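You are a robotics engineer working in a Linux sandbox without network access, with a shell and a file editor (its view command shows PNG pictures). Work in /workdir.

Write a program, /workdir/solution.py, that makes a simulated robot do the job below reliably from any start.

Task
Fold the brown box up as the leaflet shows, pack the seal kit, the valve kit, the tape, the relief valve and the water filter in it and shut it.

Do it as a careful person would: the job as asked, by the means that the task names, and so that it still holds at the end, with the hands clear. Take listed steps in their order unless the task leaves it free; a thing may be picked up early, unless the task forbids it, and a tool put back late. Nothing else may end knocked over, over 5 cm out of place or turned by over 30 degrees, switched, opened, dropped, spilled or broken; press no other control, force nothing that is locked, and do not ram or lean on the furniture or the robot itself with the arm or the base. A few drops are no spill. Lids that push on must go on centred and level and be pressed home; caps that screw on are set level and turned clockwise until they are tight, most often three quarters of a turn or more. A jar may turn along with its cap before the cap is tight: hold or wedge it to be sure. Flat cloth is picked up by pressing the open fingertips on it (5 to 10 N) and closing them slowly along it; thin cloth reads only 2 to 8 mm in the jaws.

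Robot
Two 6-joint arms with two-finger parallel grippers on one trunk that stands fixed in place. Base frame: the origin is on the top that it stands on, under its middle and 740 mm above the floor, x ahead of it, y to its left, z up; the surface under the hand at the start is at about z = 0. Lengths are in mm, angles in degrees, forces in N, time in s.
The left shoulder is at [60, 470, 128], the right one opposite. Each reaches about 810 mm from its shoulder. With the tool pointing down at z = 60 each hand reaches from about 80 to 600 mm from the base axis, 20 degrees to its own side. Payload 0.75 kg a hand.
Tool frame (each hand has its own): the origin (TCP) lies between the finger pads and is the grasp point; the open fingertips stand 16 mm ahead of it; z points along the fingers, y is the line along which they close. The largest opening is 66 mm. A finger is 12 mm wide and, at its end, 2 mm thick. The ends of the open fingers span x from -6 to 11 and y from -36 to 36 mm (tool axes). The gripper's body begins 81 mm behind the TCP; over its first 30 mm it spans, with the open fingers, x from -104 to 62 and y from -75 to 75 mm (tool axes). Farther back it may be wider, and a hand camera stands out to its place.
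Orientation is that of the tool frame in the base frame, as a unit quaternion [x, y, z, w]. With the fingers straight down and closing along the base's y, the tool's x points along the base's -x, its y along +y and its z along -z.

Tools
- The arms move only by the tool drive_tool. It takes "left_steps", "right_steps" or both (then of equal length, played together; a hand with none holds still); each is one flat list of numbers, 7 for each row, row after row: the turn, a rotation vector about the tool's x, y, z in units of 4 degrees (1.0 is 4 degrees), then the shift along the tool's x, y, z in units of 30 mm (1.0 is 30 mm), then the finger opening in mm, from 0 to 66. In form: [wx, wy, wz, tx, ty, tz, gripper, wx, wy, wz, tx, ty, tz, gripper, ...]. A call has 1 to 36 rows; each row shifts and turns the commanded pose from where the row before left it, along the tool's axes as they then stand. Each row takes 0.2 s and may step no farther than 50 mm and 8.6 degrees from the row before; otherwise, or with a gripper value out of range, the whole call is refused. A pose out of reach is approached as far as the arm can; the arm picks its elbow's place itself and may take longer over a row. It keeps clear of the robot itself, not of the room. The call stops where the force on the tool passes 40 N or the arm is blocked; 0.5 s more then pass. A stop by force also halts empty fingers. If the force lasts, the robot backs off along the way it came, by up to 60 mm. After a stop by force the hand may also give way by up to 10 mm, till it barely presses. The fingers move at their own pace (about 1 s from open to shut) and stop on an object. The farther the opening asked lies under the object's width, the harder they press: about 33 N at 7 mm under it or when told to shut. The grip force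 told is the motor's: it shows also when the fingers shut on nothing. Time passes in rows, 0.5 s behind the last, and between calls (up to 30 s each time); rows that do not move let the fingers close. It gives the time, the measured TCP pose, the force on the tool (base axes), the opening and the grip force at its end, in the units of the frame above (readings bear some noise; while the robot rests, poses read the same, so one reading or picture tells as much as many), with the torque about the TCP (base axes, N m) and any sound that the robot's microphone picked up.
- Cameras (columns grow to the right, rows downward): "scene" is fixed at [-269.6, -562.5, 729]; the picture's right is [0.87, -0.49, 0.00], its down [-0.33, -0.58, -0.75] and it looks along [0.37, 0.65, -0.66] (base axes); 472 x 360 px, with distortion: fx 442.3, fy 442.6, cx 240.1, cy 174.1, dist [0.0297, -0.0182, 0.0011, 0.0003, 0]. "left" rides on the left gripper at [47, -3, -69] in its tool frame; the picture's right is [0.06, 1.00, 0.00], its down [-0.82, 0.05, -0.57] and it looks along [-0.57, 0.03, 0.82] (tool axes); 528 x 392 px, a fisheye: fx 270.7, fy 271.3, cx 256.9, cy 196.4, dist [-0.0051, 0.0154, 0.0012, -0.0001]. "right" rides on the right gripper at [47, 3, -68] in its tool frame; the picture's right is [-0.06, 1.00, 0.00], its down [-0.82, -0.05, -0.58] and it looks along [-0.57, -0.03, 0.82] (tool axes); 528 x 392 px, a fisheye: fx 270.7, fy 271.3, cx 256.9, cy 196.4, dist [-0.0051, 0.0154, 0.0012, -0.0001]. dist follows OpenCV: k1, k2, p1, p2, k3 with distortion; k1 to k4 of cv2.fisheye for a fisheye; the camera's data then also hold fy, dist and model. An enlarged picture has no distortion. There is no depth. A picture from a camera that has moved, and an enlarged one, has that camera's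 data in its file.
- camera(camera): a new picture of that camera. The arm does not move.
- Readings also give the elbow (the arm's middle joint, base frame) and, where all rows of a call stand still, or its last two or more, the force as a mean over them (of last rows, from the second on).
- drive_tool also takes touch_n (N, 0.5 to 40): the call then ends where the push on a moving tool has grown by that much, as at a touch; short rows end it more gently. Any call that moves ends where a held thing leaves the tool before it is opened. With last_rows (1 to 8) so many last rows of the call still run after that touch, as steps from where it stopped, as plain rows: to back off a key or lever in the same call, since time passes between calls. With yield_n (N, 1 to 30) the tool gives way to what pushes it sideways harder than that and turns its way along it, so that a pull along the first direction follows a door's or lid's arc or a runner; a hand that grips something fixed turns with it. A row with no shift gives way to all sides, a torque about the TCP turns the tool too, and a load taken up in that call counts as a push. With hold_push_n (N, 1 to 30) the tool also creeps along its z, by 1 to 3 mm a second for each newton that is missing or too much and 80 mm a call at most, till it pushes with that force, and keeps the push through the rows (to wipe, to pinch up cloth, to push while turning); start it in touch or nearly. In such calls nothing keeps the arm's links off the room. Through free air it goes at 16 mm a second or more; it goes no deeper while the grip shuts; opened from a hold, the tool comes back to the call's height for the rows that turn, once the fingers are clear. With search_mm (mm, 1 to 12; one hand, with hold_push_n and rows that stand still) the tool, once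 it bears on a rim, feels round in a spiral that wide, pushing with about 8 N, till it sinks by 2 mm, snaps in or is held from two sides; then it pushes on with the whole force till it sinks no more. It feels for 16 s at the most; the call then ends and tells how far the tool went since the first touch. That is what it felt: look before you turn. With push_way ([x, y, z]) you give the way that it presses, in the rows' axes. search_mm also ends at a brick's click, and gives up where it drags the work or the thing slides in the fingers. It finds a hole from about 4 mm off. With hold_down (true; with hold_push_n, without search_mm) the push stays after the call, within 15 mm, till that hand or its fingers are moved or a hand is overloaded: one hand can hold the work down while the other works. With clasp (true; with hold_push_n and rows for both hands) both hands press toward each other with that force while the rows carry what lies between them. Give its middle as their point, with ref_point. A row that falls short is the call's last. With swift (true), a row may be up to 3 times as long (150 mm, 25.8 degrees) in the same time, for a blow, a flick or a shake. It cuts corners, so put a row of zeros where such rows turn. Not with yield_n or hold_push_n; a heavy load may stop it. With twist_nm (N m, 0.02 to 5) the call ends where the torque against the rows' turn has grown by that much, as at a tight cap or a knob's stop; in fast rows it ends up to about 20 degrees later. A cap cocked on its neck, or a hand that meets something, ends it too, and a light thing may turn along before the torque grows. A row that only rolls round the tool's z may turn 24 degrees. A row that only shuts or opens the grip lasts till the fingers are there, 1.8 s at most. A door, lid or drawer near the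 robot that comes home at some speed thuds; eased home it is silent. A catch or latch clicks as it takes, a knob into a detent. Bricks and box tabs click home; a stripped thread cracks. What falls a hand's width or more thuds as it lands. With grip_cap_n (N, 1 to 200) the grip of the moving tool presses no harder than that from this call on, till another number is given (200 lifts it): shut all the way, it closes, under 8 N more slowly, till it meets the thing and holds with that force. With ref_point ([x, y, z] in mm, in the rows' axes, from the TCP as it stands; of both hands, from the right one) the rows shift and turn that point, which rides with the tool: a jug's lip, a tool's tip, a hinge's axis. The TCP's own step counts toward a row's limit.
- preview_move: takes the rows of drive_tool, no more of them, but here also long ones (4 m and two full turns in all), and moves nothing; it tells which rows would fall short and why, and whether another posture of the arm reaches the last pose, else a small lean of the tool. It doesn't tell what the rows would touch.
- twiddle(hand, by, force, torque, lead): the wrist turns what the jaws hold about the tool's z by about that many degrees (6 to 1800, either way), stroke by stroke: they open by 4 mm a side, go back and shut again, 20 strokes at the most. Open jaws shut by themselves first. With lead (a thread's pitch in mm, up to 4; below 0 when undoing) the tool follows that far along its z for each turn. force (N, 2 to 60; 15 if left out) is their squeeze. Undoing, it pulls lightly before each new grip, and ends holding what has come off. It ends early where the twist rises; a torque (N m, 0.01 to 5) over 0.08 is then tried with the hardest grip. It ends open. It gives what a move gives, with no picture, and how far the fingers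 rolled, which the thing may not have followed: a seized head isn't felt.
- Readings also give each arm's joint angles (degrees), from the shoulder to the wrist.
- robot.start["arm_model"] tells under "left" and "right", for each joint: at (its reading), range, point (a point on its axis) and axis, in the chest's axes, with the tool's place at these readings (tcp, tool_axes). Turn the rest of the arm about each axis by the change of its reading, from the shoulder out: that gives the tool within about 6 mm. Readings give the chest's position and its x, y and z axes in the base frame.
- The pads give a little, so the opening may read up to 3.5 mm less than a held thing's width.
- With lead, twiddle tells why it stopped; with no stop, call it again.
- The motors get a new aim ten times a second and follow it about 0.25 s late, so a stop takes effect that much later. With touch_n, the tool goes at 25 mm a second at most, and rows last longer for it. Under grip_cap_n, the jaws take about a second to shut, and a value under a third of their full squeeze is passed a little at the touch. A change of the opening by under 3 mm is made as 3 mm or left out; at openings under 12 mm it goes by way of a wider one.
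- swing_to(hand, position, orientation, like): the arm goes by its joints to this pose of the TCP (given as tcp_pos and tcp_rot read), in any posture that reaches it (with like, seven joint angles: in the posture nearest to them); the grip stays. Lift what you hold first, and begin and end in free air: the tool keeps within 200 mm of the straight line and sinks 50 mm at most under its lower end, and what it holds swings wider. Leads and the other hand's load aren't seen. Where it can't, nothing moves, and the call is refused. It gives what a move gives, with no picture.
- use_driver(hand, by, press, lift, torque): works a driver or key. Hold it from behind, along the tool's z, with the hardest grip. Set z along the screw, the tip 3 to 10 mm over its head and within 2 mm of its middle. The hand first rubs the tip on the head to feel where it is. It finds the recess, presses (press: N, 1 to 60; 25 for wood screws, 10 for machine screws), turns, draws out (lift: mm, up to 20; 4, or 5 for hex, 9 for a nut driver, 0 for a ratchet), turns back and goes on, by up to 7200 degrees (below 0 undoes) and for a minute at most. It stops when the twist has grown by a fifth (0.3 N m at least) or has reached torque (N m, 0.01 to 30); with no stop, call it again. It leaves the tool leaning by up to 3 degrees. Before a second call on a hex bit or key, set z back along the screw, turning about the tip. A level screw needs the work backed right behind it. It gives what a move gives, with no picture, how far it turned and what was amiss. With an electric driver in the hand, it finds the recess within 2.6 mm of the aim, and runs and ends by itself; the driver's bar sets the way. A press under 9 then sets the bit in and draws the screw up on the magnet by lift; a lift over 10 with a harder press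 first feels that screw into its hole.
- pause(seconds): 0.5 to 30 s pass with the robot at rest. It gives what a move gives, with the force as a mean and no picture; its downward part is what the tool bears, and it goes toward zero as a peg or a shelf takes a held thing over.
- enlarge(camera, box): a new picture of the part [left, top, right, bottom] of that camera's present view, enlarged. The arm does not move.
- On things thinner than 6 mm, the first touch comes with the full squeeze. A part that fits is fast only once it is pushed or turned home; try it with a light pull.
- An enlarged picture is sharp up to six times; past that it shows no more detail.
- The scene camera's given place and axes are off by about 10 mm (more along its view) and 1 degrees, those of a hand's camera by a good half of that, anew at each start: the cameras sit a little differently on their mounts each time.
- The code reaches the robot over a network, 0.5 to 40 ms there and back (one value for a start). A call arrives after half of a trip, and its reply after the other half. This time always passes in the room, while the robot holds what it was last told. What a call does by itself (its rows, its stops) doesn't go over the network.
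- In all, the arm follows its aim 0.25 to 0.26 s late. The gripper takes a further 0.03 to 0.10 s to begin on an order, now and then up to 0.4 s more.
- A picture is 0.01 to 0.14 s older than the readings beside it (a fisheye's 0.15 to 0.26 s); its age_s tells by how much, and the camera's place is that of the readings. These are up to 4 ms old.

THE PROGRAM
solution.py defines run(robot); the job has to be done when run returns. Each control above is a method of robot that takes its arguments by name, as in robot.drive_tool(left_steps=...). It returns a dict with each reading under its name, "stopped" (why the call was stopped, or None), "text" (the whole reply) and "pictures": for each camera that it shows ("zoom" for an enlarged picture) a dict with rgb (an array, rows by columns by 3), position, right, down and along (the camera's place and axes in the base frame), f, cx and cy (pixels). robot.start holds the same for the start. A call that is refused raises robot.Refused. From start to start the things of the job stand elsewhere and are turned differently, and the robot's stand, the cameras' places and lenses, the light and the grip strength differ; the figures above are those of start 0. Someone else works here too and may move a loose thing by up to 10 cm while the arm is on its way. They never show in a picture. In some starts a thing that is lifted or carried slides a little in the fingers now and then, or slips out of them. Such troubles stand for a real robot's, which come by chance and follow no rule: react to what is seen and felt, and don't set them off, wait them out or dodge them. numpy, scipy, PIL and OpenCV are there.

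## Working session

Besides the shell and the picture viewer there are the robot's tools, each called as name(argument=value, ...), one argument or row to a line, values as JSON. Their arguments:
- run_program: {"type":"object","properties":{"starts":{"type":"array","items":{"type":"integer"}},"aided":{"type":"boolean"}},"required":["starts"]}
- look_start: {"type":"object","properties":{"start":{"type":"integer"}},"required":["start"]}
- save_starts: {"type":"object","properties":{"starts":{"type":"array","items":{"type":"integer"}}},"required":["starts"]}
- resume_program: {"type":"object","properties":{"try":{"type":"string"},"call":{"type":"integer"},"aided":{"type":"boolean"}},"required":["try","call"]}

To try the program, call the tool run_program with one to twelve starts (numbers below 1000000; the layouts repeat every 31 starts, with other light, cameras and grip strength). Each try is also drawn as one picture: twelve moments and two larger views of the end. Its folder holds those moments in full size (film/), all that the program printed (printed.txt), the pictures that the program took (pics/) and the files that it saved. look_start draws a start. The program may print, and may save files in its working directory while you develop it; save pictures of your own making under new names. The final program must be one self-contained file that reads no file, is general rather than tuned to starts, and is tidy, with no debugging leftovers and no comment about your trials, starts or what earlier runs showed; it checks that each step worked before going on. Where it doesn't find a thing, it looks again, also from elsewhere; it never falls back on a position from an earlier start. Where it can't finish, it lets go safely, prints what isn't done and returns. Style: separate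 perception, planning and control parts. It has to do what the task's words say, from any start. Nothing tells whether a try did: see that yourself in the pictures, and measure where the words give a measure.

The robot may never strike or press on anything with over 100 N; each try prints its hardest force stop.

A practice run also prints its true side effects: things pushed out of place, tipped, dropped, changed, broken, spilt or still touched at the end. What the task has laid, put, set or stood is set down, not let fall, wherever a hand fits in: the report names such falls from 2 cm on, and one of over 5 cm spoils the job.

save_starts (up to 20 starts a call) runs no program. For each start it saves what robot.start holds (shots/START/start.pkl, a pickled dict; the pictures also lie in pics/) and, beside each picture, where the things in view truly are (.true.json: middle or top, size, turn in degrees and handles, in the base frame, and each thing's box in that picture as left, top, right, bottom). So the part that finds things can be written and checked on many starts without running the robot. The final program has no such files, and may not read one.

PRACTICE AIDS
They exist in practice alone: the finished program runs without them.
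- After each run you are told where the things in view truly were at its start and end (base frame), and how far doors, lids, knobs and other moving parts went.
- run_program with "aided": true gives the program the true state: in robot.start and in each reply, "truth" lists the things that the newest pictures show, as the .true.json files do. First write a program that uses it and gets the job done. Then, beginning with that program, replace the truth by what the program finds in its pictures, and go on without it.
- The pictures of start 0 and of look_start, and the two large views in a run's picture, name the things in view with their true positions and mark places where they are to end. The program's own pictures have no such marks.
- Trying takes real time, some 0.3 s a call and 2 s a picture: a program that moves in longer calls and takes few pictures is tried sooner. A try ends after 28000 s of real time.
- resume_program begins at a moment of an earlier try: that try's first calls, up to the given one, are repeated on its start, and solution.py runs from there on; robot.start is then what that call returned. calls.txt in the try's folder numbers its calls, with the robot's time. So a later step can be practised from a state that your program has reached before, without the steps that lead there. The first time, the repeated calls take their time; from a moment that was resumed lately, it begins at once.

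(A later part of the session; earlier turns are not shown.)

```bash
cd /workdir && cat src/f_control.py src/g_cell.py
```

```text
# ======================================================================================
# Control
# ======================================================================================

class Link:
    """The calls to the robot, and its latest readings."""

    def __init__(self, robot):
        self.robot = robot
        self.readings = robot.start
        self.arms = []

    def call(self, name, **arguments):
        try:
            reply = getattr(self.robot, name)(**arguments)
        except self.robot.Refused as refusal:
            raise Trouble(f"{name} was refused: {refusal}") from refusal
        if "left_tcp_pos" in reply:
            self.readings = reply
        return reply


class Arm:
    """Moves one hand to true poses, allowing for the errors, sag and friction of its soft joints."""

    WEIGHTS = vec(22.7, 14.2, 9.4, -1.7)                # N, to go with Kinematics.weight_levers
    SAG = vec(0, 0.14, 0.11, 0.3, 0.3, 0)               # degrees for each N m of weight
    GIVE = vec(0.7, 0.125, 0.135, 0.4, 0.8, 3.0)        # degrees for each N m of push
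    LAG = vec(0.28, 0.38, 0.55, 0.18, 0.15, 0.35)       # degrees that friction holds a joint back
    LOADED_LAG = vec(0, 0.035, 0, 0, 0, 0)              # the same for each N m of weight

    def __init__(self, link, hand):
        self.link, self.hand = link, hand
        link.arms.append(self)
        start = link.readings
        self.kinematics = Kinematics(start["arm_model"][hand], vec(*start["chest position"]))
        self.errors = ArmErrors()
        tcp, tool = self.read_pose()
        camera = View(hand, start["pictures"][hand])
        self.mount = (camera.position - tcp) @ tool, tool.T @ camera.axes
        self.gap, self.load = OPEN, None
        self.restart()

    def restart(self, tool=None):
        """Takes the arm as it stands. A stop leaves the robot commanding about that place, and the same `tool`."""
        self.q = self.joints()
        self.aim = self.pose()
        self.lead, self.bias = np.zeros(6), np.zeros(6)
        tcp, standing = self.command(self.q, ZERO, TIP)
        self.commanded = tcp, standing if tool is None else tool
        self.in_step = False

    def read(self, name):
        return self.link.readings[f"{self.hand}_{name}"]

    def read_pose(self):
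        return vec(*self.read("tcp_pos")), Rotation.from_quat(self.read("tcp_rot")).as_matrix()

    def read_joints(self):
        rounded = np.array(self.read("joint angles"))[Kinematics.REAL_JOINTS] * self.kinematics.signs
        return self.kinematics.inverse(*self.read_pose(), rounded)

    def joints(self):
        return self.read_joints() + self.errors.joints

    def aim_of(self, q, contact=TIP):
        tcp, tool = self.kinematics.forward(q)
        return Aim(tcp + self.errors.base + tool @ contact, tool, contact=contact)

    def pose(self, contact=TIP):
        """Where the hand truly is."""
        return self.aim_of(self.joints(), contact)

    def miss(self):
        """From the last aim to where its point truly is."""
        return self.pose(self.aim.contact).point - self.aim.point

    def joints_for(self, aims, near=None):
        return self.kinematics.inverse(np.array([aim.tcp for aim in aims]) - self.errors.base,
                                       np.array([aim.tool for aim in aims]), near)

    def balls(self, q=None, gap=None):
        centres, radii = arm_balls(self.kinematics, self.joints() if q is None else q,
                                   self.read("finger_gap") if gap is None else gap, self.load)
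        return centres + self.errors.base, radii

    def as_read(self, points):
        """About where the robot itself takes these points of the arm to be."""
        shoulder = self.kinematics.shoulder
        return (points - self.errors.base - shoulder) @ turn(Z, self.errors.joints[0]) + shoulder

    def command(self, q, force, contact):
        """The pose to ask for so that the joints come to rest at q and push with the force."""
        weight = self.kinematics.weight_levers(q) @ self.WEIGHTS
        return self.kinematics.forward(
            q - self.errors.joints - self.bias - self.SAG * weight
            + self.lead * (self.LAG + self.LOADED_LAG * np.abs(weight))
            + self.GIVE * self.kinematics.torques(q, contact, force))

    def advance(self, q, aim):
        """Takes one small step as commanded; gives its shift and turn in the tool's former axes."""
        self.lead = np.clip(self.lead + (q - self.q) / 0.08, -1, 1)
        self.q, self.aim = q, aim
        self.gap = self.gap if aim.gap is None else aim.gap
        (tcp, tool), self.commanded = self.commanded, self.command(q, aim.force, aim.contact)
        return (self.commanded[0] - tcp) @ tool, to_rotvec(tool.T @ self.commanded[1])

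    def step_counts(self, aims, speed):
        """How many rows it takes from aim to aim at so many mm a second."""
        counts = []
        for last, aim in zip([self.aim] + aims, aims):
            pace = aim.speed or speed
            counts.append(1 + int(max(np.linalg.norm(aim.point - last.tcp - last.tool @ aim.contact) / (0.2 * pace),
                                      np.linalg.norm(to_rotvec(last.tool.T @ aim.tool)) / min(7.0, 0.3 * pace),
                                      np.linalg.norm(aim.force - last.force) / 6)))
        return counts

    def steps_along(self, aims, speed=60.0, counts=None):
        """Steps that run straight from aim to aim."""
        steps = []
        for last, aim, count in zip([self.aim] + aims, aims, counts or self.step_counts(aims, speed)):
            start, twist = last.tcp + last.tool @ aim.contact, to_rotvec(last.tool.T @ aim.tool)
            for share in np.arange(1, count + 1) / count:
                steps.append(replace(aim, point=start + share * (aim.point - start),
                                     tool=last.tool @ from_rotvec(share * twist),
                                     force=last.force + share * (aim.force - last.force)))
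        joints = self.joints_for(steps, self.q)
        if self.kinematics.room(joints).min() < min(0, self.kinematics.room(self.q)) - 1:
            raise Trouble(f"the {self.hand} arm does not reach")
        return list(zip(joints, steps))

    def steps_through(self, way, gap=None):
        """Steps that run through a list of joint angles, easing in and out."""
        way = np.array(way)
        change = np.abs(np.diff(way, axis=0))
        length = np.r_[0, np.cumsum(np.linalg.norm(change / vec(4.5, 5, 7, 8, 9, 8), axis=1) + 1e-6)]
        pace = np.ones(int(length[-1]) + 3)
        pace[[0, -2, -1]] = 0.5, 0.6, 0.25
        along = np.cumsum(pace) / pace.sum() * length[-1]
        joints = np.array([np.interp(along, length, way[:, k]) for k in range(6)]).T
        return [(q, replace(self.aim_of(q), gap=gap)) for q in joints]

    def follow(self, aims, speed=60.0, rest=0, **options):
        return play({self: self.steps_along(aims, speed)}, rest, **options)

    def shift(self, by, speed=60.0, rest=0, **changes):
        return self.follow([self.aim.moved(by, **changes)], speed, rest)

    def grip(self, gap, **options):
        """Moves the fingers only; gives the opening that they come to."""
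        play({self: [(self.q, replace(self.aim, gap=gap))]}, **options)
        return self.read("finger_gap")

    def trim(self):
        """In free air: takes what the joints are still off by into all further commands."""
        off = self.joints() - self.q
        self.bias = np.clip(self.bias + 0.8 * off, -1.5, 1.5)
        self.q = self.joints()

    def swing(self, q):
        """Goes there by the robot's own joint move, after which its command is known exactly."""
        self.lead, self.bias = np.sign(q - self.joints()), np.zeros(6)
        tcp, tool = self.command(q, ZERO, TIP)
        like = np.insert(q * self.kinematics.signs, 2, 0)
        reply = self.link.call("swing_to", hand=self.hand, position=tcp.tolist(), like=like.tolist(),
                               orientation=Rotation.from_matrix(tool).as_quat().tolist())
        self.q, self.aim, self.commanded, self.in_step = q, self.aim_of(q), (tcp, tool), True
        if reply["stopped"]:
            self.restart()
            raise Trouble(reply["stopped"])


def play(steps, rest=0, leeway=12.0, **options):
    """Runs steps for one arm or for both together, then so many still rows; gives the replies' text.

    Card that comes free of the fingers stops both arms, and so does a row that falls short. The steps then
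    go on, unless a load was lost or rows have fallen short by more than the leeway in all.
    """
    link, count = next(iter(steps)).link, max(map(len, steps.values())) + rest
    steps = {arm: own + own[-1:] * (count - len(own)) for arm, own in steps.items()}
    rows, step_of_row, states = {arm: [] for arm in steps}, [], []
    for index in range(count):
        moves = {arm: arm.advance(*own[index]) for arm, own in steps.items()}
        parts = 1 + int(max(max(np.linalg.norm(shift) / 48, np.linalg.norm(twist) / 8.4)
                            for shift, twist in moves.values()))
        step_of_row += [index] * parts
        states.append([(arm.q, arm.aim, arm.lead, arm.gap, arm.commanded) for arm in link.arms])
        for arm, (shift, twist) in moves.items():
            rows[arm] += [[*(twist / parts / 4), *(shift / parts / 30 @ from_rotvec(twist * k / parts)), arm.gap]
                          for k in range(parts)]
    text = ""
    for first in range(0, len(step_of_row), 36):
        batch = {f"{arm.hand}_steps": np.ravel(own[first:first + 36]).tolist() for arm, own in rows.items()}
        reply = link.call("drive_tool", **batch, **options)
        text, stopped = text + reply["text"], reply["stopped"]
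        if not stopped and "out of reach" not in reply["text"]:
            continue
        row = re.search(r"(?:stopped in|the arm can:) rows? (\d+)", reply["text"])
        index = step_of_row[:first + (int(row.group(1)) if row else 36)][-1]
        for arm, state in zip(link.arms, states[index]):
            arm.q, arm.aim, arm.lead, arm.gap, arm.commanded = state
            arm.in_step = False
        if stopped:
            left = {arm: steps[arm][index:] if arm in steps else [(arm.q, arm.aim)] for arm in link.arms}
            for arm in link.arms:
                arm.restart(arm.commanded[1])
            if "left the tool" not in stopped:
                raise Trouble(stopped)
            if any(arm.load for arm in steps):
                raise Trouble("a thing has slipped from the fingers")
        else:
            left = {arm: own[index + 1:] for arm, own in steps.items() if index + 1 < count}
            short = re.search(r"short by ([\d.]+) mm and ([\d.]+)", reply["text"])
            leeway -= max(1.0, sum(map(float, short.groups()))) if short else 7
            if leeway < 0:
                raise Trouble("a move fell short")
        return text + (play(left, leeway=leeway) if left else "")
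    return text


def together(ways, speed=60.0):
    """Takes both hands through equally many aims, so that they reach each pair at the same time."""
    counts = np.max([arm.step_counts(aims, speed) for arm, aims in ways.items()], 0).tolist()
    return play({arm: arm.steps_along(aims, counts=counts) for arm, aims in ways.items()})


MIDDLE = (120.0, 0.0, 0.0)      # of the part of the table that the hands reach


class Cell:
    """Both arms, the cameras and what is known of the table."""

    def __init__(self, robot):
        self.link = Link(robot)
        self.arms = {hand: Arm(self.link, hand) for hand in ("left", "right")}
        self.back, self.front = self.arms.values()      # the arms at the box's lid and at its front wall
        self.room = Room([arm.kinematics.shoulder for arm in self.arms.values()], Box(*MIDDLE))
        self.gains = dict.fromkeys(("scene", *self.arms), 1.0)
        self.scene = self.view("scene", robot.start["pictures"]["scene"])
        self.balance([self.scene], colour_gains([self.scene]))

    @property
    def box(self):
        return self.room.box

    def other(self, arm):
        return self.arms["left" if arm.hand == "right" else "right"]

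    def assess(self, arm, motions, boxes=None, spared=()):
        return Planner(arm, self.room).assess(motions, boxes or [self.box], spared)

    def choose(self, arm, styles, motion, spared=()):
        """The style of a motion that suits an arm best while the other one stays where it is."""
        merits = [Planner(arm, self.room, self.other(arm).balls()).assess([motion(style)], [self.box], spared)[0][0]
                  for style in styles]
        note("merit", round(max(merits), 1), styles[np.argmax(merits)])
        if max(merits) < -6:
            raise Trouble(f"the {arm.hand} hand has no room to work")
        return styles[np.argmax(merits)]

    def travel(self, goals):
        """Takes one arm or both through free air to their aims, by way of their rest if need be."""
        for arm, aim in goals.items():
            if aim.gap is not None and aim.gap < arm.gap - 10:
                arm.grip(aim.gap)
        if not (self.try_travel(goals)
                or self.try_travel({arm: self.resting(arm) for arm in goals}) and self.try_travel(goals)):
            raise Trouble("an arm has no free way")
        for arm in goals:
            if not arm.in_step:
                arm.swing(arm.q)

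    def try_travel(self, goals):
        """Moves the arms together if they can, else in turn; tells whether there was a way."""
        joints = {arm: arm.joints_for([aim])[0] for arm, aim in goals.items()}
        gaps = {arm: max(arm.read("finger_gap"), aim.gap or 0) for arm, aim in goals.items()}

        def steps(arm, other_balls=None):
            way = Planner(arm, self.room, other_balls).route(joints[arm], gaps[arm])
            return way and arm.steps_through(way, goals[arm].gap)

        for arm in goals:
            arm.bias = np.zeros(6)
        if len(goals) == 2:
            both = {arm: steps(arm) for arm in goals}
            if all(both.values()) and self.pass_freely(both, gaps):
                play(both)
                return True
        for first in goals:
            second = self.other(first)
            plan = {first: steps(first, second.balls())}
            if plan[first] and second in goals:
                plan[second] = steps(second, first.balls(joints[first], gaps[first]))
            if all(plan.values()):
                for arm, own in plan.items():
                    play({arm: own})
                return True
        return False

    @staticmethod
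    def pass_freely(steps, gaps):
        apart = []
        for index in range(max(map(len, steps.values()))):
            (centres, radii), (other_centres, other_radii) = (
                arm.balls(own[min(index, len(own) - 1)][0], gaps[arm]) for arm, own in steps.items())
            apart.append((cdist(centres, other_centres) - radii[:, None] - other_radii).min())
        return min(apart) > max(8, min(35, apart[0] - 2, apart[-1] - 2))

    def wait(self, seconds=0.5):
        return self.link.call("pause", seconds=seconds)["text"]

    def view(self, camera, picture=None):
        picture = picture or self.link.call("camera", camera=camera)["pictures"][camera]
        view = View(camera, picture, self.gains[camera])
        view.hands = tuple(np.concatenate(parts) for parts in zip(*(arm.balls() for arm in self.arms.values())))
        return view

    def balance(self, views, gains):
        """Corrects the colours of these views and of all that their camera takes from now on."""
        self.gains[views[0].camera] *= gains
        for view in views:
            view.rgb, view.maps = view.rgb * gains, {}

    def look(self, arm):
        """A picture by the hand's camera, with that camera's true place."""
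        view = self.view(arm.hand)
        view.joints = arm.read_joints()
        view.position, view.axes = arm.errors.camera_place(arm.kinematics, view)
        return view

    def zoom(self, point, width):
        """An enlarged picture by the scene camera of so many mm round a point."""
        scene = self.scene
        half = vec(0.5, 0.38) * width * scene.focal / np.linalg.norm(point - scene.position)
        size = vec(*scene.rgb.shape[1::-1])
        middle = np.clip(scene.project(point), np.minimum(half, size / 2), np.maximum(size - half, size / 2))
        corners = np.r_[np.maximum(middle - half, 0), np.minimum(middle + half, size)]
        reply = self.link.call("enlarge", camera="scene", box=corners.astype(int).tolist())
        view = self.view("scene", reply["pictures"]["zoom"])
        view.position, view.axes = scene.position, scene.axes @ scene.told[1].T @ view.axes
        return view

    def resting(self, arm):
        """The open hand high and drawn back to its own side."""
        toward = self.box.at(0, 0, 0) - arm.kinematics.shoulder
        return replace(arm.aim_of(vec(0.8 * atan2(toward[1], toward[0]), -28, 108, 0, 85, 0)), gap=OPEN)

    def rest(self):
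        self.travel({arm: self.resting(arm) for arm in self.arms.values()})

    def let_go(self, *arms):
        """Takes the push off these hands, loosens their grip and draws them back from the work."""
        for arm in arms:
            with suppress(Trouble):
                arm.load = None
                arm.follow([arm.aim.moved(ZERO, gap=None)])
                arm.grip(min(OPEN, arm.read("finger_gap") + 16), grip_cap_n=200)
                if arm.aim.point[2] < 200:
                    ways = [[arm.aim.backed(by, gap=None), arm.aim.backed(by).moved((60 - by) * Z, gap=None)]
                            for by in (45, 20, 0)]
                    arm.follow(ways[self.assess(arm, ways, spared=None)[0].argmax()])

    def survey(self):
        """Looks for blank, leaflet and board in the scene picture; tells whether all are seen."""
        box, share = search_box([self.scene], Box(*MIDDLE), 300, 180)
        if share < 0.2:
            return False
        self.room.box, _ = fit_box([self.scene], box, {"x": 5, "y": 5, "yaw": 2}, (3,))
        self.back, self.front = sorted(self.arms.values(), key=lambda arm: -box.local(arm.kinematics.shoulder)[1])
        return self.find_furniture([self.scene])

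    def find_furniture(self, views):
        """The leaflet faces the blank from its right; the board may lie anywhere."""
        beside = Placed(*self.box.at(350, -110, 0)[:2], self.box.yaw - 90)
        found = (search([(view, [LEAFLET_BORDER]) for view in views], beside, 240, 50, 20),
                 search([(view, [BOARD_BORDER]) for view in views], Placed(*MIDDLE), 380, 90, 20))
        self.room.leaflet, self.room.board = (place if share > 0.22 else None for place, share in found)
        return bool(self.room.leaflet and self.room.board)

    def view_blank(self):
        """Pictures of the flat blank from several postures of both arms."""
        postures = []
        for arm, end in ((self.back, 1), (self.front, -1)):
            targets = [self.box.at(x, end * y, 0) for x in (-110, 0, 110) for y in (-30, 60, 130)]
            postures.append(spread_out(Planner(arm, self.room).lookouts(targets, (170, 260), 900), 5))
        views = []
        for pair in zip(*postures):
            goals = {arm: arm.aim_of(q) for arm, q in zip((self.back, self.front), pair)}
            crowded = Planner(self.back, self.room, self.front.balls(pair[1])).clearance(pair[0], OPEN)[0] < 40
            for lookers in ([[arm] for arm in goals] if crowded else [goals]):
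                with suppress(Trouble):
                    self.travel({arm: goals[arm] if arm in lookers else self.resting(arm) for arm in goals})
                    self.wait()
                    views += [self.look(arm) for arm in lookers]
        return views

    def calibrate(self, views):
        """Learns the errors of arms and hand cameras from the flat blank; tells whether all fits."""
        errors, sightings = {}, []
        for hand, arm in self.arms.items():
            own = [view for view in views if view.camera == hand]
            if len(own) < 3:
                return False
            self.balance(own, colour_gains(own))
            errors[hand] = ArmErrors(np.r_[np.zeros(9), camera_shift(own, arm.mount), ZERO])
            for view in own:
                view.position, view.axes = errors[hand].camera_place(arm.kinematics, view)
                edges = align_view(view, self.box)
                if len(edges[0]) > 40:
                    sightings.append((view, edges))
            if sum(view.camera == hand for view, _ in sightings) < 3:
                return False
        errors, box, miss = fit_arm_errors({hand: arm.kinematics for hand, arm in self.arms.items()},
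                                           sightings, errors, self.box)
        note("calib", [len(edges[0]) for _, edges in sightings], round(miss, 2))
        if miss > 0.6:
            return False
        self.room.box = box
        for hand, arm in self.arms.items():
            arm.errors = errors[hand]
            arm.swing(arm.q)
        return True

    def get_ready(self):
        """Finds the things on the table and calibrates all cameras; looks anew where that fails."""
        for _ in range(4):
            self.room.doubt = 25.0
            seen, before = self.survey(), self.scene
            for arm in self.arms.values():
                arm.swing(Planner(arm, self.room).raised(arm.q, 30))
            self.rest()
            views = self.view_blank() if seen else []
            self.rest()
            self.scene = self.view("scene")
            if seen and self.relocated([self.scene]).off(self.box) < 8 and self.calibrate(views):
                self.balance([before, self.scene], card_gains(self.scene, align_view(self.scene, self.box)))
                before.position, before.axes = self.scene.position, self.scene.axes
                self.room.doubt = 0.0
                if self.find_furniture([before, self.scene]):
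                    return
        raise Trouble("the blank, the leaflet and the board are not all seen")

    def relocated(self, views):
        """The box where its silhouette is, if that is plainly not where it was taken to be."""
        found, share = search_box(views, self.box, 110, 35)
        return found if share > max(0.1, 1.4 * search_box(views, self.box, 2, 1, 2)[1] + 0.03) else self.box

    def measure(self, doubtful=(), loose=(), slack=5.0):
        """Looks with all cameras where the box is. `doubtful` creases may stand at any angle."""
        self.wait()
        views = [self.look(arm) for arm in self.arms.values()] + [self.zoom(self.box.at(0, 30, 30), 560)]
        box = self.relocated(views)
        for name in doubtful:
            box = scan_lid(views, box) if name == "lid" else scan_crease(views, box, name, range(0, 121, 4))
        spreads = {"x": slack, "y": slack, "yaw": slack / 2.5, **dict.fromkeys([*doubtful, *loose], 5.0),
                   **dict.fromkeys(["back", "lid", "flap"] if "lid" in doubtful else [], 8.0)}
        self.room.box, _ = fit_box(views, box, spreads)

    def approach(self, goals, loose=()):
        """Travels to aims at the box and makes sure that it has stayed in its place meanwhile."""
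        planned = self.box
        self.travel(goals)
        self.measure([], loose)
        if self.box.off(planned) > 12:
            raise Trouble("the box is not where it was")
        for arm in goals:
            arm.trim()

    def spot_spare(self, name, views, near, reach, needed=0.48):
        """The spare where these views show it, or None."""
        place, share = search_spare(views, name, near, reach, self.room.level(near))
        if self.room.level(place) != self.room.level(near):
            place, share = search_spare(views, name, place, 20, self.room.level(place))
        note("spot", name, views[0].camera, round(place.x), round(place.y), round(place.yaw), round(float(share), 2))
        return place if share > needed else None

    def find_spare(self, name):
        board = self.room.board
        return self.spot_spare(name, [self.zoom(board.at(0, 0, 0), 560)], board, 170) or self.hunt_spare(name)

    def hunt_spare(self, name):
        """The front hand looks for a spare from above: on the board, in the box and on the table round them."""
        arm, board = self.front, self.room.board
        shoulder = arm.kinematics.shoulder
        bearing = atan2(*(board.at(0, 0, 0) - shoulder)[1::-1])
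        around = [Placed(*(shoulder + 330 * turn(Z, bearing + by) @ X)[:2], 0) for by in (-40, 0, 40)]
        for near in (board, self.box, *around, self.box, board):
            with suppress(Trouble):
                postures = Planner(arm, self.room, self.back.balls()).lookouts([near.at(0, 0, 0)], (230, 290), 200)
                self.travel({arm: replace(arm.aim_of(spread_out(postures, 1)[0]), gap=OPEN)})
                self.wait()
                if place := self.spot_spare(name, [self.look(arm)], near, 190):
                    return place
        raise Trouble(f"the {name} is nowhere to be seen")
```

```bash
cd /workdir && cat dev/dbg.py; for s in 100 105; do echo "## $s"; grep -v ^calib runs/061_start$s/out.txt | cut -c1-190 | head -50; done
```

```text
import pickle,time,os,traceback,builtins
np.set_printoptions(precision=1,suppress=True,linewidth=200)
VIEWS=[]; T={}; LOG=[]; CALLS=[0]; CELL=[None]; PICS=[]; SEEN=[]
def note(*a):
    with open('out.txt','a') as f: builtins.print(*a,file=f)
def _truth(r):
    if 'truth' in r: SEEN[:]=[t['name'].replace('brown box ','') for t in r['truth']]
    for t in r.get('truth',[]): T[t['name'].replace('brown box ','')]=t
_call=Link.call
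def _dcall(self,name,**k):
    r=_call(self,name,**k); CALLS[0]+=1; _truth(r); c=CELL[0]
    if 'left_tcp_pos' in r:
        extra=[l for l in r['text'].split('\n') if l and not l.startswith(('time','left_','right_','chest','left joints','right joints','stops so far'))]
        if extra and 'DRY' not in globals(): note('  !',[e[:230] for e in extra])
        if c and name=='drive_tool': LOG.append({h:(a.read_joints(),a.kinematics.inverse(*a.commanded,a.q),a.lead.copy(),a.aim.force,a.kinematics.weight_levers(a.q),len(k.get(h+'_steps',[]))//7,a.read('wrist_force')) for h,a in c.arms.items()})
    return r
Link.call=_dcall
def _wrapview(f):
    def g(self,*a,**k):
        v=f(self,*a,**k); d=dict(v.__dict__,maps={}); d['rgb']=np.round(v.rgb*np.minimum(1,255/np.maximum(v.rgb.max(-1,keepdims=True),1))).astype(np.uint8); b=self.room.box
        PICS.append((d,(b.x,b.y,b.yaw,dict(b.angles)),dict(T),list(SEEN),CALLS[0])); return v
    return g
Cell.look=_wrapview(Cell.look); Cell.zoom=_wrapview(Cell.zoom)
NAMES={'front':'front wall','rim':'wall top','inner':'inner wall','back':'back wall','flap':'lid flap','left wing':'left lid wing','right wing':'right lid wing'}
def true_angles(): return {n:T[NAMES.get(n,n)]['now'] for n in HINGES if NAMES.get(n,n) in T}
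def true_box():
    b=T['brown box']; return Box(*b['centre'][:2],b['yaw']).folded(true_angles())
def short(n): return ''.join(w[0] for w in n.split()) if ' ' in n else n
def state():
    if 'brown box' not in T: return ''
    b=T['brown box']
    return f"[{b['centre'][0]:.0f} {b['centre'][1]:.0f} {b['yaw']:.0f}"+(f" t{b['tilt']}" if b.get('tilt') else '')+"] "+' '.join(f"{short(n)}{'=' if NAMES.get(n,n) in SEEN else '~'}{a:.0f}" for n,a in true_angles().items() if abs(a)>.5 and not(true_angles().get('inner',0)>85 and n in STANDING+FRONT and abs(a-90)<3))
def show(arm,tag='',only=None):
    c=CELL[0]; B=c.box; s=state()
    if only: s=' '.join(w for w in s.split() if w[0] in '[-0123456789t' or w.replace('~','=').split('=')[0] in only.split())
    f=lambda v:' '.join(f'{x:.1f}' for x in v)
    note(f"{str(tag):6} #{CALLS[0]} {arm.hand[0]} ({f(B.local(arm.pose(arm.aim.contact).point))}) e({f(arm.miss()@B.axes)}) F({' '.join(f'{x:.0f}' for x in vec(*arm.read('wrist_force'))@B.axes)}) g{arm.read('finger_gap'):.0f}",s)
def key(r): return '_'.join(f'{v:.0f}' for v in r['left_tcp_pos']+r['right_tcp_pos'])
def _plain(o):
    if type(o).__module__==Box.__module__: return {'__c':type(o).__name__,'d':{k:_plain(v) for k,v in o.__dict__.items() if k not in('link','front','back','frames','maps')}}
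    if isinstance(o,dict): return {k:_plain(v) for k,v in o.items()}
    if isinstance(o,list): return [_plain(v) for v in o]
    return o
def _live(o):
    if isinstance(o,dict) and '__c' in o:
        x=object.__new__(globals()[o['__c']]); x.__dict__.update({k:_live(v) for k,v in o['d'].items()}); return x
    if isinstance(o,dict): return {k:_live(v) for k,v in o.items()}
    if isinstance(o,list): return [_live(v) for v in o]
    return o
def checkpoint(c,name):
    r=c.link.call('pause',seconds=0.5); note('CHECKPOINT',name,'call',CALLS[0],'t',r['time'],state())
    os.makedirs('/tmp/ck',exist_ok=True)
    pickle.dump((name,CALLS[0],_plain(c),c.front.hand,dict(T),np.r_[r['left_tcp_pos'],r['right_tcp_pos'],r['time']]),open(f"/tmp/ck/{r['time']:.1f}_{key(r)}.pkl",'wb'))
def restore(robot):
    import glob
    r=robot.start; k=np.r_[r['time'],r['left_tcp_pos'],r['right_tcp_pos']]
    f=min(glob.glob('/tmp/ck/*.pkl'),key=lambda f:np.abs(np.array([float(x) for x in f[8:-4].split('_')])-k).sum()-1e-6*os.path.getmtime(f))
    name,CALLS[0],p,fh,t,_=pickle.load(open(f,'rb')); T.update(t); c=_live(p); c.link=Link(robot)
    for a in c.arms.values(): a.link=c.link; c.link.arms.append(a); a.load=None
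    c.scene.maps={}; c.front=c.arms[fh]; c.back=c.other(c.front); note('RESUMED',name,f,k); return c,name
def aided_room(c):
    for n,a in(('box leaflet','leaflet'),('spares board','board')):
        if n in T: setattr(c.room,a,Placed(*T[n]['centre'][:2],T[n]['yaw']))
    if c.room.leaflet is None and abs(wrap(c.box.yaw))<90: c.room.leaflet=Placed(385,85,-90)
def run(robot):
    t=time.time(); _truth(robot.start)
    try:
        if robot.start['time']<1: c,name=Cell(robot),None
        else: c,name=restore(robot)
        CELL[0]=c; exp(c,name)
    except Exception: note('EXC',' < '.join(f'{f.name}:{f.lineno}' for f in traceback.extract_tb(__import__('sys').exc_info()[2])[::-1]),traceback.format_exc().strip().split(chr(10))[-1])
    finally:
        pickle.dump((LOG,PICS),open('log.pkl','wb')); note('real',round(time.time()-t),'cpu',round(time.process_time()),state())
def setup(c):
    c.get_ready(); c.off=vec(c.box.x,c.box.y,c.box.yaw)-vec(*T['brown box']['centre'][:2],T['brown box']['yaw']) if T else None
    note('ready',c.off,*[(a,vec(*astuple(getattr(c.room,a)))-(vec(*T[n]['centre'][:2],T[n]['yaw']) if n in T else 0)) for n,a in(('box leaflet','leaflet'),('spares board','board'))])
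    checkpoint(c,'cal')
def trace(t): note('TROUBLE',f'#{CALLS[0]}',str(t)[:90],'|',' < '.join(f.name for f in traceback.extract_tb(t.__traceback__)[:0:-1]),state())
from dataclasses import astuple
def inst():
    if 'DRY' in globals(): return int(os.environ.get('I',0))
    for i in range(99):
        try: os.mkdir(f'/tmp/inst/{i}'); note('instance',i); return i
        except FileExistsError: pass
_measure=Cell.measure
USE_TRUTH=False
def _dmeasure(c,doubtful=(),loose=(),*a,**k):
    if 'DRY' in globals(): return
    r=_measure(c,doubtful,loose,*a,**k); b=c.box; ta=true_angles()
    if not T: return note(f"meas #{CALLS[0]} t{c.link.readings['time']:.0f}",vec(b.x,b.y,b.yaw),*[f"{short(n)} {b.angles[n]:.0f}" for n in (*doubtful,*loose)])
    d=vec(b.x,b.y,b.yaw)-vec(*T['brown box']['centre'][:2],T['brown box']['yaw'])-c.off; d[2]=wrap(d[2])
    note(f"meas #{CALLS[0]} t{c.link.readings['time']:.0f}",d,*[f"{short(n)} {b.angles[n]:.0f}/{ta.get(n,-99):.0f}" for n in (*doubtful,*loose)])
    bad={n:ta[n] for n in (*doubtful,*loose) if NAMES.get(n,n) in SEEN and abs(ta[n]-b.angles[n])>6}
    if USE_TRUTH and bad: note('  BAD',bad); c.room.box=b.folded(bad)
    return r
Cell.measure=_dmeasure
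def go(c,at,upto=99):
    if at is None: setup(c)
    j=Job(c); first=0 if at in(None,'cal') else int(at[1:])+1 if at[0]=='s' else 99
    for i,(what,f,d) in enumerate(j.steps()):
        if first<=i<=upto: j.attempt(f,d); checkpoint(c,f's{i}')
    return j
def peek(c,arm,tag,at=(0,-40,30),w=380,only=None):
    c.zoom(c.box.at(*at),w); show(arm,tag,only)
def why(c,arm,m,box=None,spared=()):
    P=Planner(arm,c.room); box=box or c.box; out=[]
    for q,aim in zip(arm.joints_for(m),m):
        ce,ra=arm.balls(q,aim.gap or 0); nf=2*len(FINGER_BALLS)
        box=aim.box or box; oc,orr=c.other(arm).balls()
        d={'other':(cdist(ce,oc)-orr).min(1)-5-ra,'thing':c.room.things_distance(ce)-ra,'room':c.room.distance(ce)-ra,'plinth':(c.room.plinth_distance(ce)-ra)[:-LINK_BALLS],'box':np.r_[box.distance(ce[:nf],spared)+8,box.distance(ce[nf:])]-ra,'table':np.r_[np.full(nf,99),ce[nf:,2]]-ra}
        k=min(d,key=lambda k:d[k].min()); e=P.ease(q[None])[0]
        out.append((f"{k}{d[k].argmin()}:{d[k].min():.0f}" if d[k].min()<18 else '.')+(f"/e{e:.0f}" if e<-2 else ''))
    note('why',arm.hand[0],*out)
_ts=Job.take_stand
def _dts(self,styles,motion,spots,press,boxes,spared,*a):
    if os.environ.get('WHY'):
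        for s in styles[:int(os.environ['WHY'])]:
            for arm in(self.cell.back,self.cell.front): why(self.cell,arm,motion(s),boxes[0])
    return _ts(self,styles,motion,spots,press,boxes,spared,*a)
Job.take_stand=_dts
_ch=Cell.choose
def _dch(c,arm,styles,motion,spared=()):
    if os.environ.get('CH'):
        for s in styles[:int(os.environ['CH'])]: note(s); why(c,arm,motion(s),None,spared)
    return _ch(c,arm,styles,motion,spared)
Cell.choose=_dch
## 100
ready [-0.9  0.4 -0.5] ('leaflet', array([434.6,  40.4, -89.9])) ('board', array([-2.9,  1.4, -0.1]))
CHECKPOINT cal call 38 t 100.1 [32 149 0] 
pair 8.9 15.3 14.0
pair -64.0 -84.3 16.7
meas #44 t114 [-0.4  0.  -0.1]
down   #46 l (167.3 -1.2 1.0) e(1.5 -1.2 1.0) F(1 -0 13) g65 [32 150 0] 
  ! ['left hand out of reach, approached as far as the arm can: row 3 (row 3: the arm would meet the other arm; short by 10.0 mm and 1.0 degrees)', 'right hand out of reach, approached as fa
  ! ['left hand out of reach, approached as far as the arm can: row 1 (row 1: the arm would meet the other arm; short by 10.0 mm and 1.0 degrees)', 'right hand out of reach, approached as fa
TROUBLE #48 a move fell short | play < play < work < lift_edge < fold_side [32 150 0] 
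meas #58 t130 [-0.6 -0.7 -0.2] rs -2/0
pair 12.7 17.6 11.4
meas #69 t165 [-0.1 -0.6 -0.1]
down   #71 l (165.4 -0.2 -1.8) e(0.5 -0.2 0.4) F(-1 0 14) g66 [18 148 -1] 
  ! ["right hand out of reach, approached as far as the arm can: row 3 (row 3: the arm would meet the robot's body; short by 4.0 mm and 0.0 degrees)"]
  ! ["right hand out of reach, approached as far as the arm can: row 1 (row 1: the arm would meet the robot's body; short by 14.0 mm and 1.0 degrees)"]
TROUBLE #73 a move fell short | play < play < work < lift_edge < fold_side [5 148 -1] 
meas #83 t180 [-0.5 -0.3 -0.1] rs -0/0
pair 14.7 17.6 13.9
meas #90 t185 [-0.5 -0.2 -0. ]
down   #92 l (165.6 1.0 0.4) e(-0.0 1.0 0.7) F(-1 3 14) g66 [3 148 -1] 
  ! ["right hand out of reach, approached as far as the arm can: row 4 (row 4: the arm would meet the robot's body; short by 14.0 mm and 1.0 degrees)"]
TROUBLE #93 a move fell short | play < work < lift_edge < fold_side [-11 148 -1] 
meas #103 t200 [-0.6 -0.3  0.2] rs 0/0
pair 16.9 17.6 16.7
meas #110 t206 [-0.5 -0.4  0.2]
down   #112 l (166.0 -13.4 0.7) e(0.3 1.6 0.7) F(-1 1 16) g65 [-12 148 -1] 
push   #113 l (132.7 -14.8 1.3) e(-27.0 0.2 0.6) F(8 -3 0) g66 [-37 153 -4] 
lift   #114 l (113.6 -12.2 34.5) e(-29.6 2.8 -6.3) F(1 0 -4) g66 [-41 154 -5] 
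meas #119 t218 [-0.7  0.2  0.1] rs -2/0
down   #120 l (166.1 -12.7 -1.0) e(0.9 2.3 0.7) F(2 2 16) g66 [-41 154 -5] 
push   #121 l (136.4 -14.4 -0.8) e(-23.2 0.6 0.2) F(12 -6 4) g66 [-62 161 -8] 
lift   #122 l (117.4 -9.6 32.4) e(-25.9 5.4 -8.4) F(1 0 -5) g66 [-63 161 -8] rs=1
meas #127 t231 [-0.5  0.8 -0.1] rs -1/1
down   #128 l (165.2 -13.2 0.2) e(-0.3 1.8 1.0) F(0 1 19) g66 [-63 161 -8] rs=1
push   #129 l (146.3 -13.3 0.4) e(-13.4 1.7 0.2) F(18 -6 3) g66 [-75 166 -10] rs=1
lift   #130 l (120.9 -1.4 19.0) e(-22.3 13.6 -22.0) F(4 -4 -25) g66 [-83 169 -9] 
meas #135 t244 [ 0.3  0.9 -0. ] rs -0/0
down   #136 l (167.2 -12.8 0.8) e(1.4 2.2 0.8) F(1 2 18) g66 [-83 169 -9] 
push   #137 l (153.1 -13.3 1.2) e(-6.7 1.7 0.5) F(21 -7 0) g66 [-88 171 -10] 
lift   #138 l (128.4 -2.7 22.1) e(-14.8 12.3 -18.7) F(8 -7 -22) g66 [-92 173 -10] 
meas #143 t254 [0.5 0.7 0.1] rs -0/0
down   #144 l (165.4 -11.2 1.0) e(-0.3 3.8 1.1) F(0 3 16) g66 [-94 172 -10] 
  ! ['left hand out of reach, approached as far as the arm can: row 5 (row 5: the arm would meet the other arm; short by 5.0 mm and 1.0 degrees)']
push   #145 l (157.7 -11.9 1.0) e(-2.0 3.1 -0.0) F(22 -7 2) g66 [-94 173 -10] 
lift   #146 l (129.3 1.4 17.6) e(-13.9 16.4 -23.6) F(4 -5 -28) g66 [-96 174 -10] rs=1
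meas #151 t265 [-0.2  0.9  0.1] rs 1/1
down   #152 l (172.1 -11.3 2.1) e(6.0 3.7 1.2) F(1 3 15) g66 [-97 173 -10] rs=1
  ! ['left hand out of reach, approached as far as the arm can: row 5 (row 5: the arm would meet the other arm; short by 5.0 mm and 1.0 degrees)']
push   #153 l (158.6 -12.6 2.1) e(-1.1 2.4 0.0) F(19 -6 1) g66 [-97 173 -10] rs=1
lift   #154 l (133.2 1.1 17.6) e(-10.0 16.1 -23.6) F(4 -7 -28) g66 [-99 175 -9] rs=1
## 105
ready [7.1 1.7 0.2] ('leaflet', array([ 9.1,  3. , -0.3])) ('board', array([8.1, 2.4, 0.6]))
CHECKPOINT cal call 37 t 87.4 [67 179 26] 
pair 16.4 16.4 16.3
meas #42 t93 [-0.6  0.2  0.3]
down   #44 l (166.9 -14.6 0.7) e(1.1 0.4 0.7) F(-0 1 13) g66 [67 179 26] 
push   #45 l (152.3 -12.8 1.0) e(-7.4 2.2 0.3) F(16 -3 -2) g66 [61 175 27] 
lift   #46 l (123.7 -11.7 38.4) e(-19.5 3.3 -2.5) F(0 0 -5) g66 [66 173 27] rbe=1
meas #51 t106 [-1.2 -0.1 -0. ] rs 40/0
over   #53 l (66.5 -12.1 15.8) e(-4.7 2.9 -3.0) F(1 -1 2) g0 [65 172 27] rbe=1
held   #59 l (71.7 -15.9 19.6) e(0.4 -0.9 0.7) F(-1 4 1) g0 [65 172 27] rbe=1
meas #64 t124 [-1.4 -0.5 -0.1] rs 0/0
down   #65 l (172.4 -15.4 1.4) e(6.6 -0.4 1.0) F(2 -0 4) g66 [65 172 27] rbe=1
push   #66 l (158.9 -13.2 2.3) e(-0.9 1.8 0.9) F(18 -5 -3) g66 [64 171 27] rs=1 rbe=1
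lift   #67 l (129.1 -13.2 42.5) e(-14.2 1.8 1.4) F(2 1 -4) g66 [65 171 27] 
meas #72 t135 [-1.3 -0.5  0.4] rs 18/0
over   #74 l (71.9 -14.7 18.0) e(0.7 0.3 -0.8) F(1 -1 3) g0 [65 171 27] 
held   #80 l (71.5 -14.8 17.7) e(0.2 0.2 -1.1) F(1 3 1) g0 [65 171 27] 
meas #85 t155 [-1.7 -0.5  0.4] rs 1/0
down   #86 l (172.3 -16.3 2.5) e(6.4 -1.3 2.0) F(1 -1 3) g66 [65 171 27] 
push   #87 l (159.0 -12.8 5.1) e(-0.8 2.2 2.5) F(19 -4 -3) g66 [63 170 28] rs=3
lift   #88 l (128.3 -14.2 44.6) e(-14.9 0.8 2.5) F(2 -2 -3) g66 [66 171 28] rs=1
meas #93 t167 [-1.8 -1.3 -0.2] rs 17/1
over   #95 l (71.9 -14.7 19.6) e(0.6 0.3 0.8) F(1 -1 2) g0 [66 170 28] rs=1
held   #101 l (70.9 -15.7 20.5) e(-0.4 -0.7 1.6) F(-0 -0 -3) g0 [66 170 28] rs=1
meas #106 t186 [-1.3 -1.  -0.2] rs 1/1
TROUBLE #106 the right side does not stand | fold_side [65 170 28] rs=1
meas #116 t196 [-1.4 -0.2 -0.2] rs 1/1
pair 17.3 17.2 17.8
meas #121 t200 [-0.8 -0.   0.1]
down   #123 l (166.3 15.4 1.8) e(0.2 0.4 0.6) F(2 2 16) g66 [59 171 28] rs=1
push   #124 l (154.5 17.3 2.0) e(-5.3 2.3 0.2) F(17 -3 1) g66 [56 166 29] rs=1
lift   #125 l (136.0 18.0 38.7) e(-7.2 3.0 -2.0) F(8 2 -3) g66 [54 163 30] rs=46
meas #130 t212 [-1.6 -0.5  0.1] rs 12/18
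down   #131 l (168.0 15.6 11.9) e(-0.3 0.6 0.7) F(3 2 16) g66 [54 163 30] rs=18
push   #132 l (142.0 17.3 12.5) e(-16.8 2.3 0.6) F(8 -3 1) g66 [54 163 30] rs=42
lift   #133 l (130.7 19.8 37.7) e(-12.6 4.8 -3.1) F(3 -1 -8) g66 [54 163 30] rs=63
meas #138 t221 [-1.5 -0.7  0.1] rs 19/29
over   #140 l (74.7 14.5 24.3) e(3.5 -0.5 5.5) F(14 8 31) g0 [54 163 30] rs=149 rbe=-29 rfe=-29
held   #146 l (71.0 15.1 19.6) e(-0.3 0.1 0.8) F(5 -7 2) g0 [54 163 30] rs=157 rbe=-68 rfe=-68
meas #151 t241 [-1.9 -1.   0.1] rs 92/93
CHECKPOINT s0 call 153 t 244.2 [50 165 30] rs=93 rbe=-38 rfe=-38
berth [146.  203.5  -4. ] 14
way [102.6 183.6  13.1] 14
meas #158 t250 [-1.9 -1.   0.2]
slid   #161 l (181.9 -74.9 32.8) e(-1.7 -2.7 -0.6) F(-1 6 -0) g2 [139 196 -4 t1] rs=94 rbe=-38 rfe=-38
meas #167 t259 [-1.6  0.3 -0.1]
CHECKPOINT s1 call 168 t 260.8 [139 195 -4] rs=93 rbe=-38 rfe=-38
pair 16.4 16.4 16.2
meas #173 t267 [ 0.4 -0.2  0.5]
down   #175 l (-166.1 -16.2 2.0) e(-0.3 -1.2 2.0) F(1 5 14) g66 [139 194 -4] rs=92 rbe=-38 rfe=-38
```

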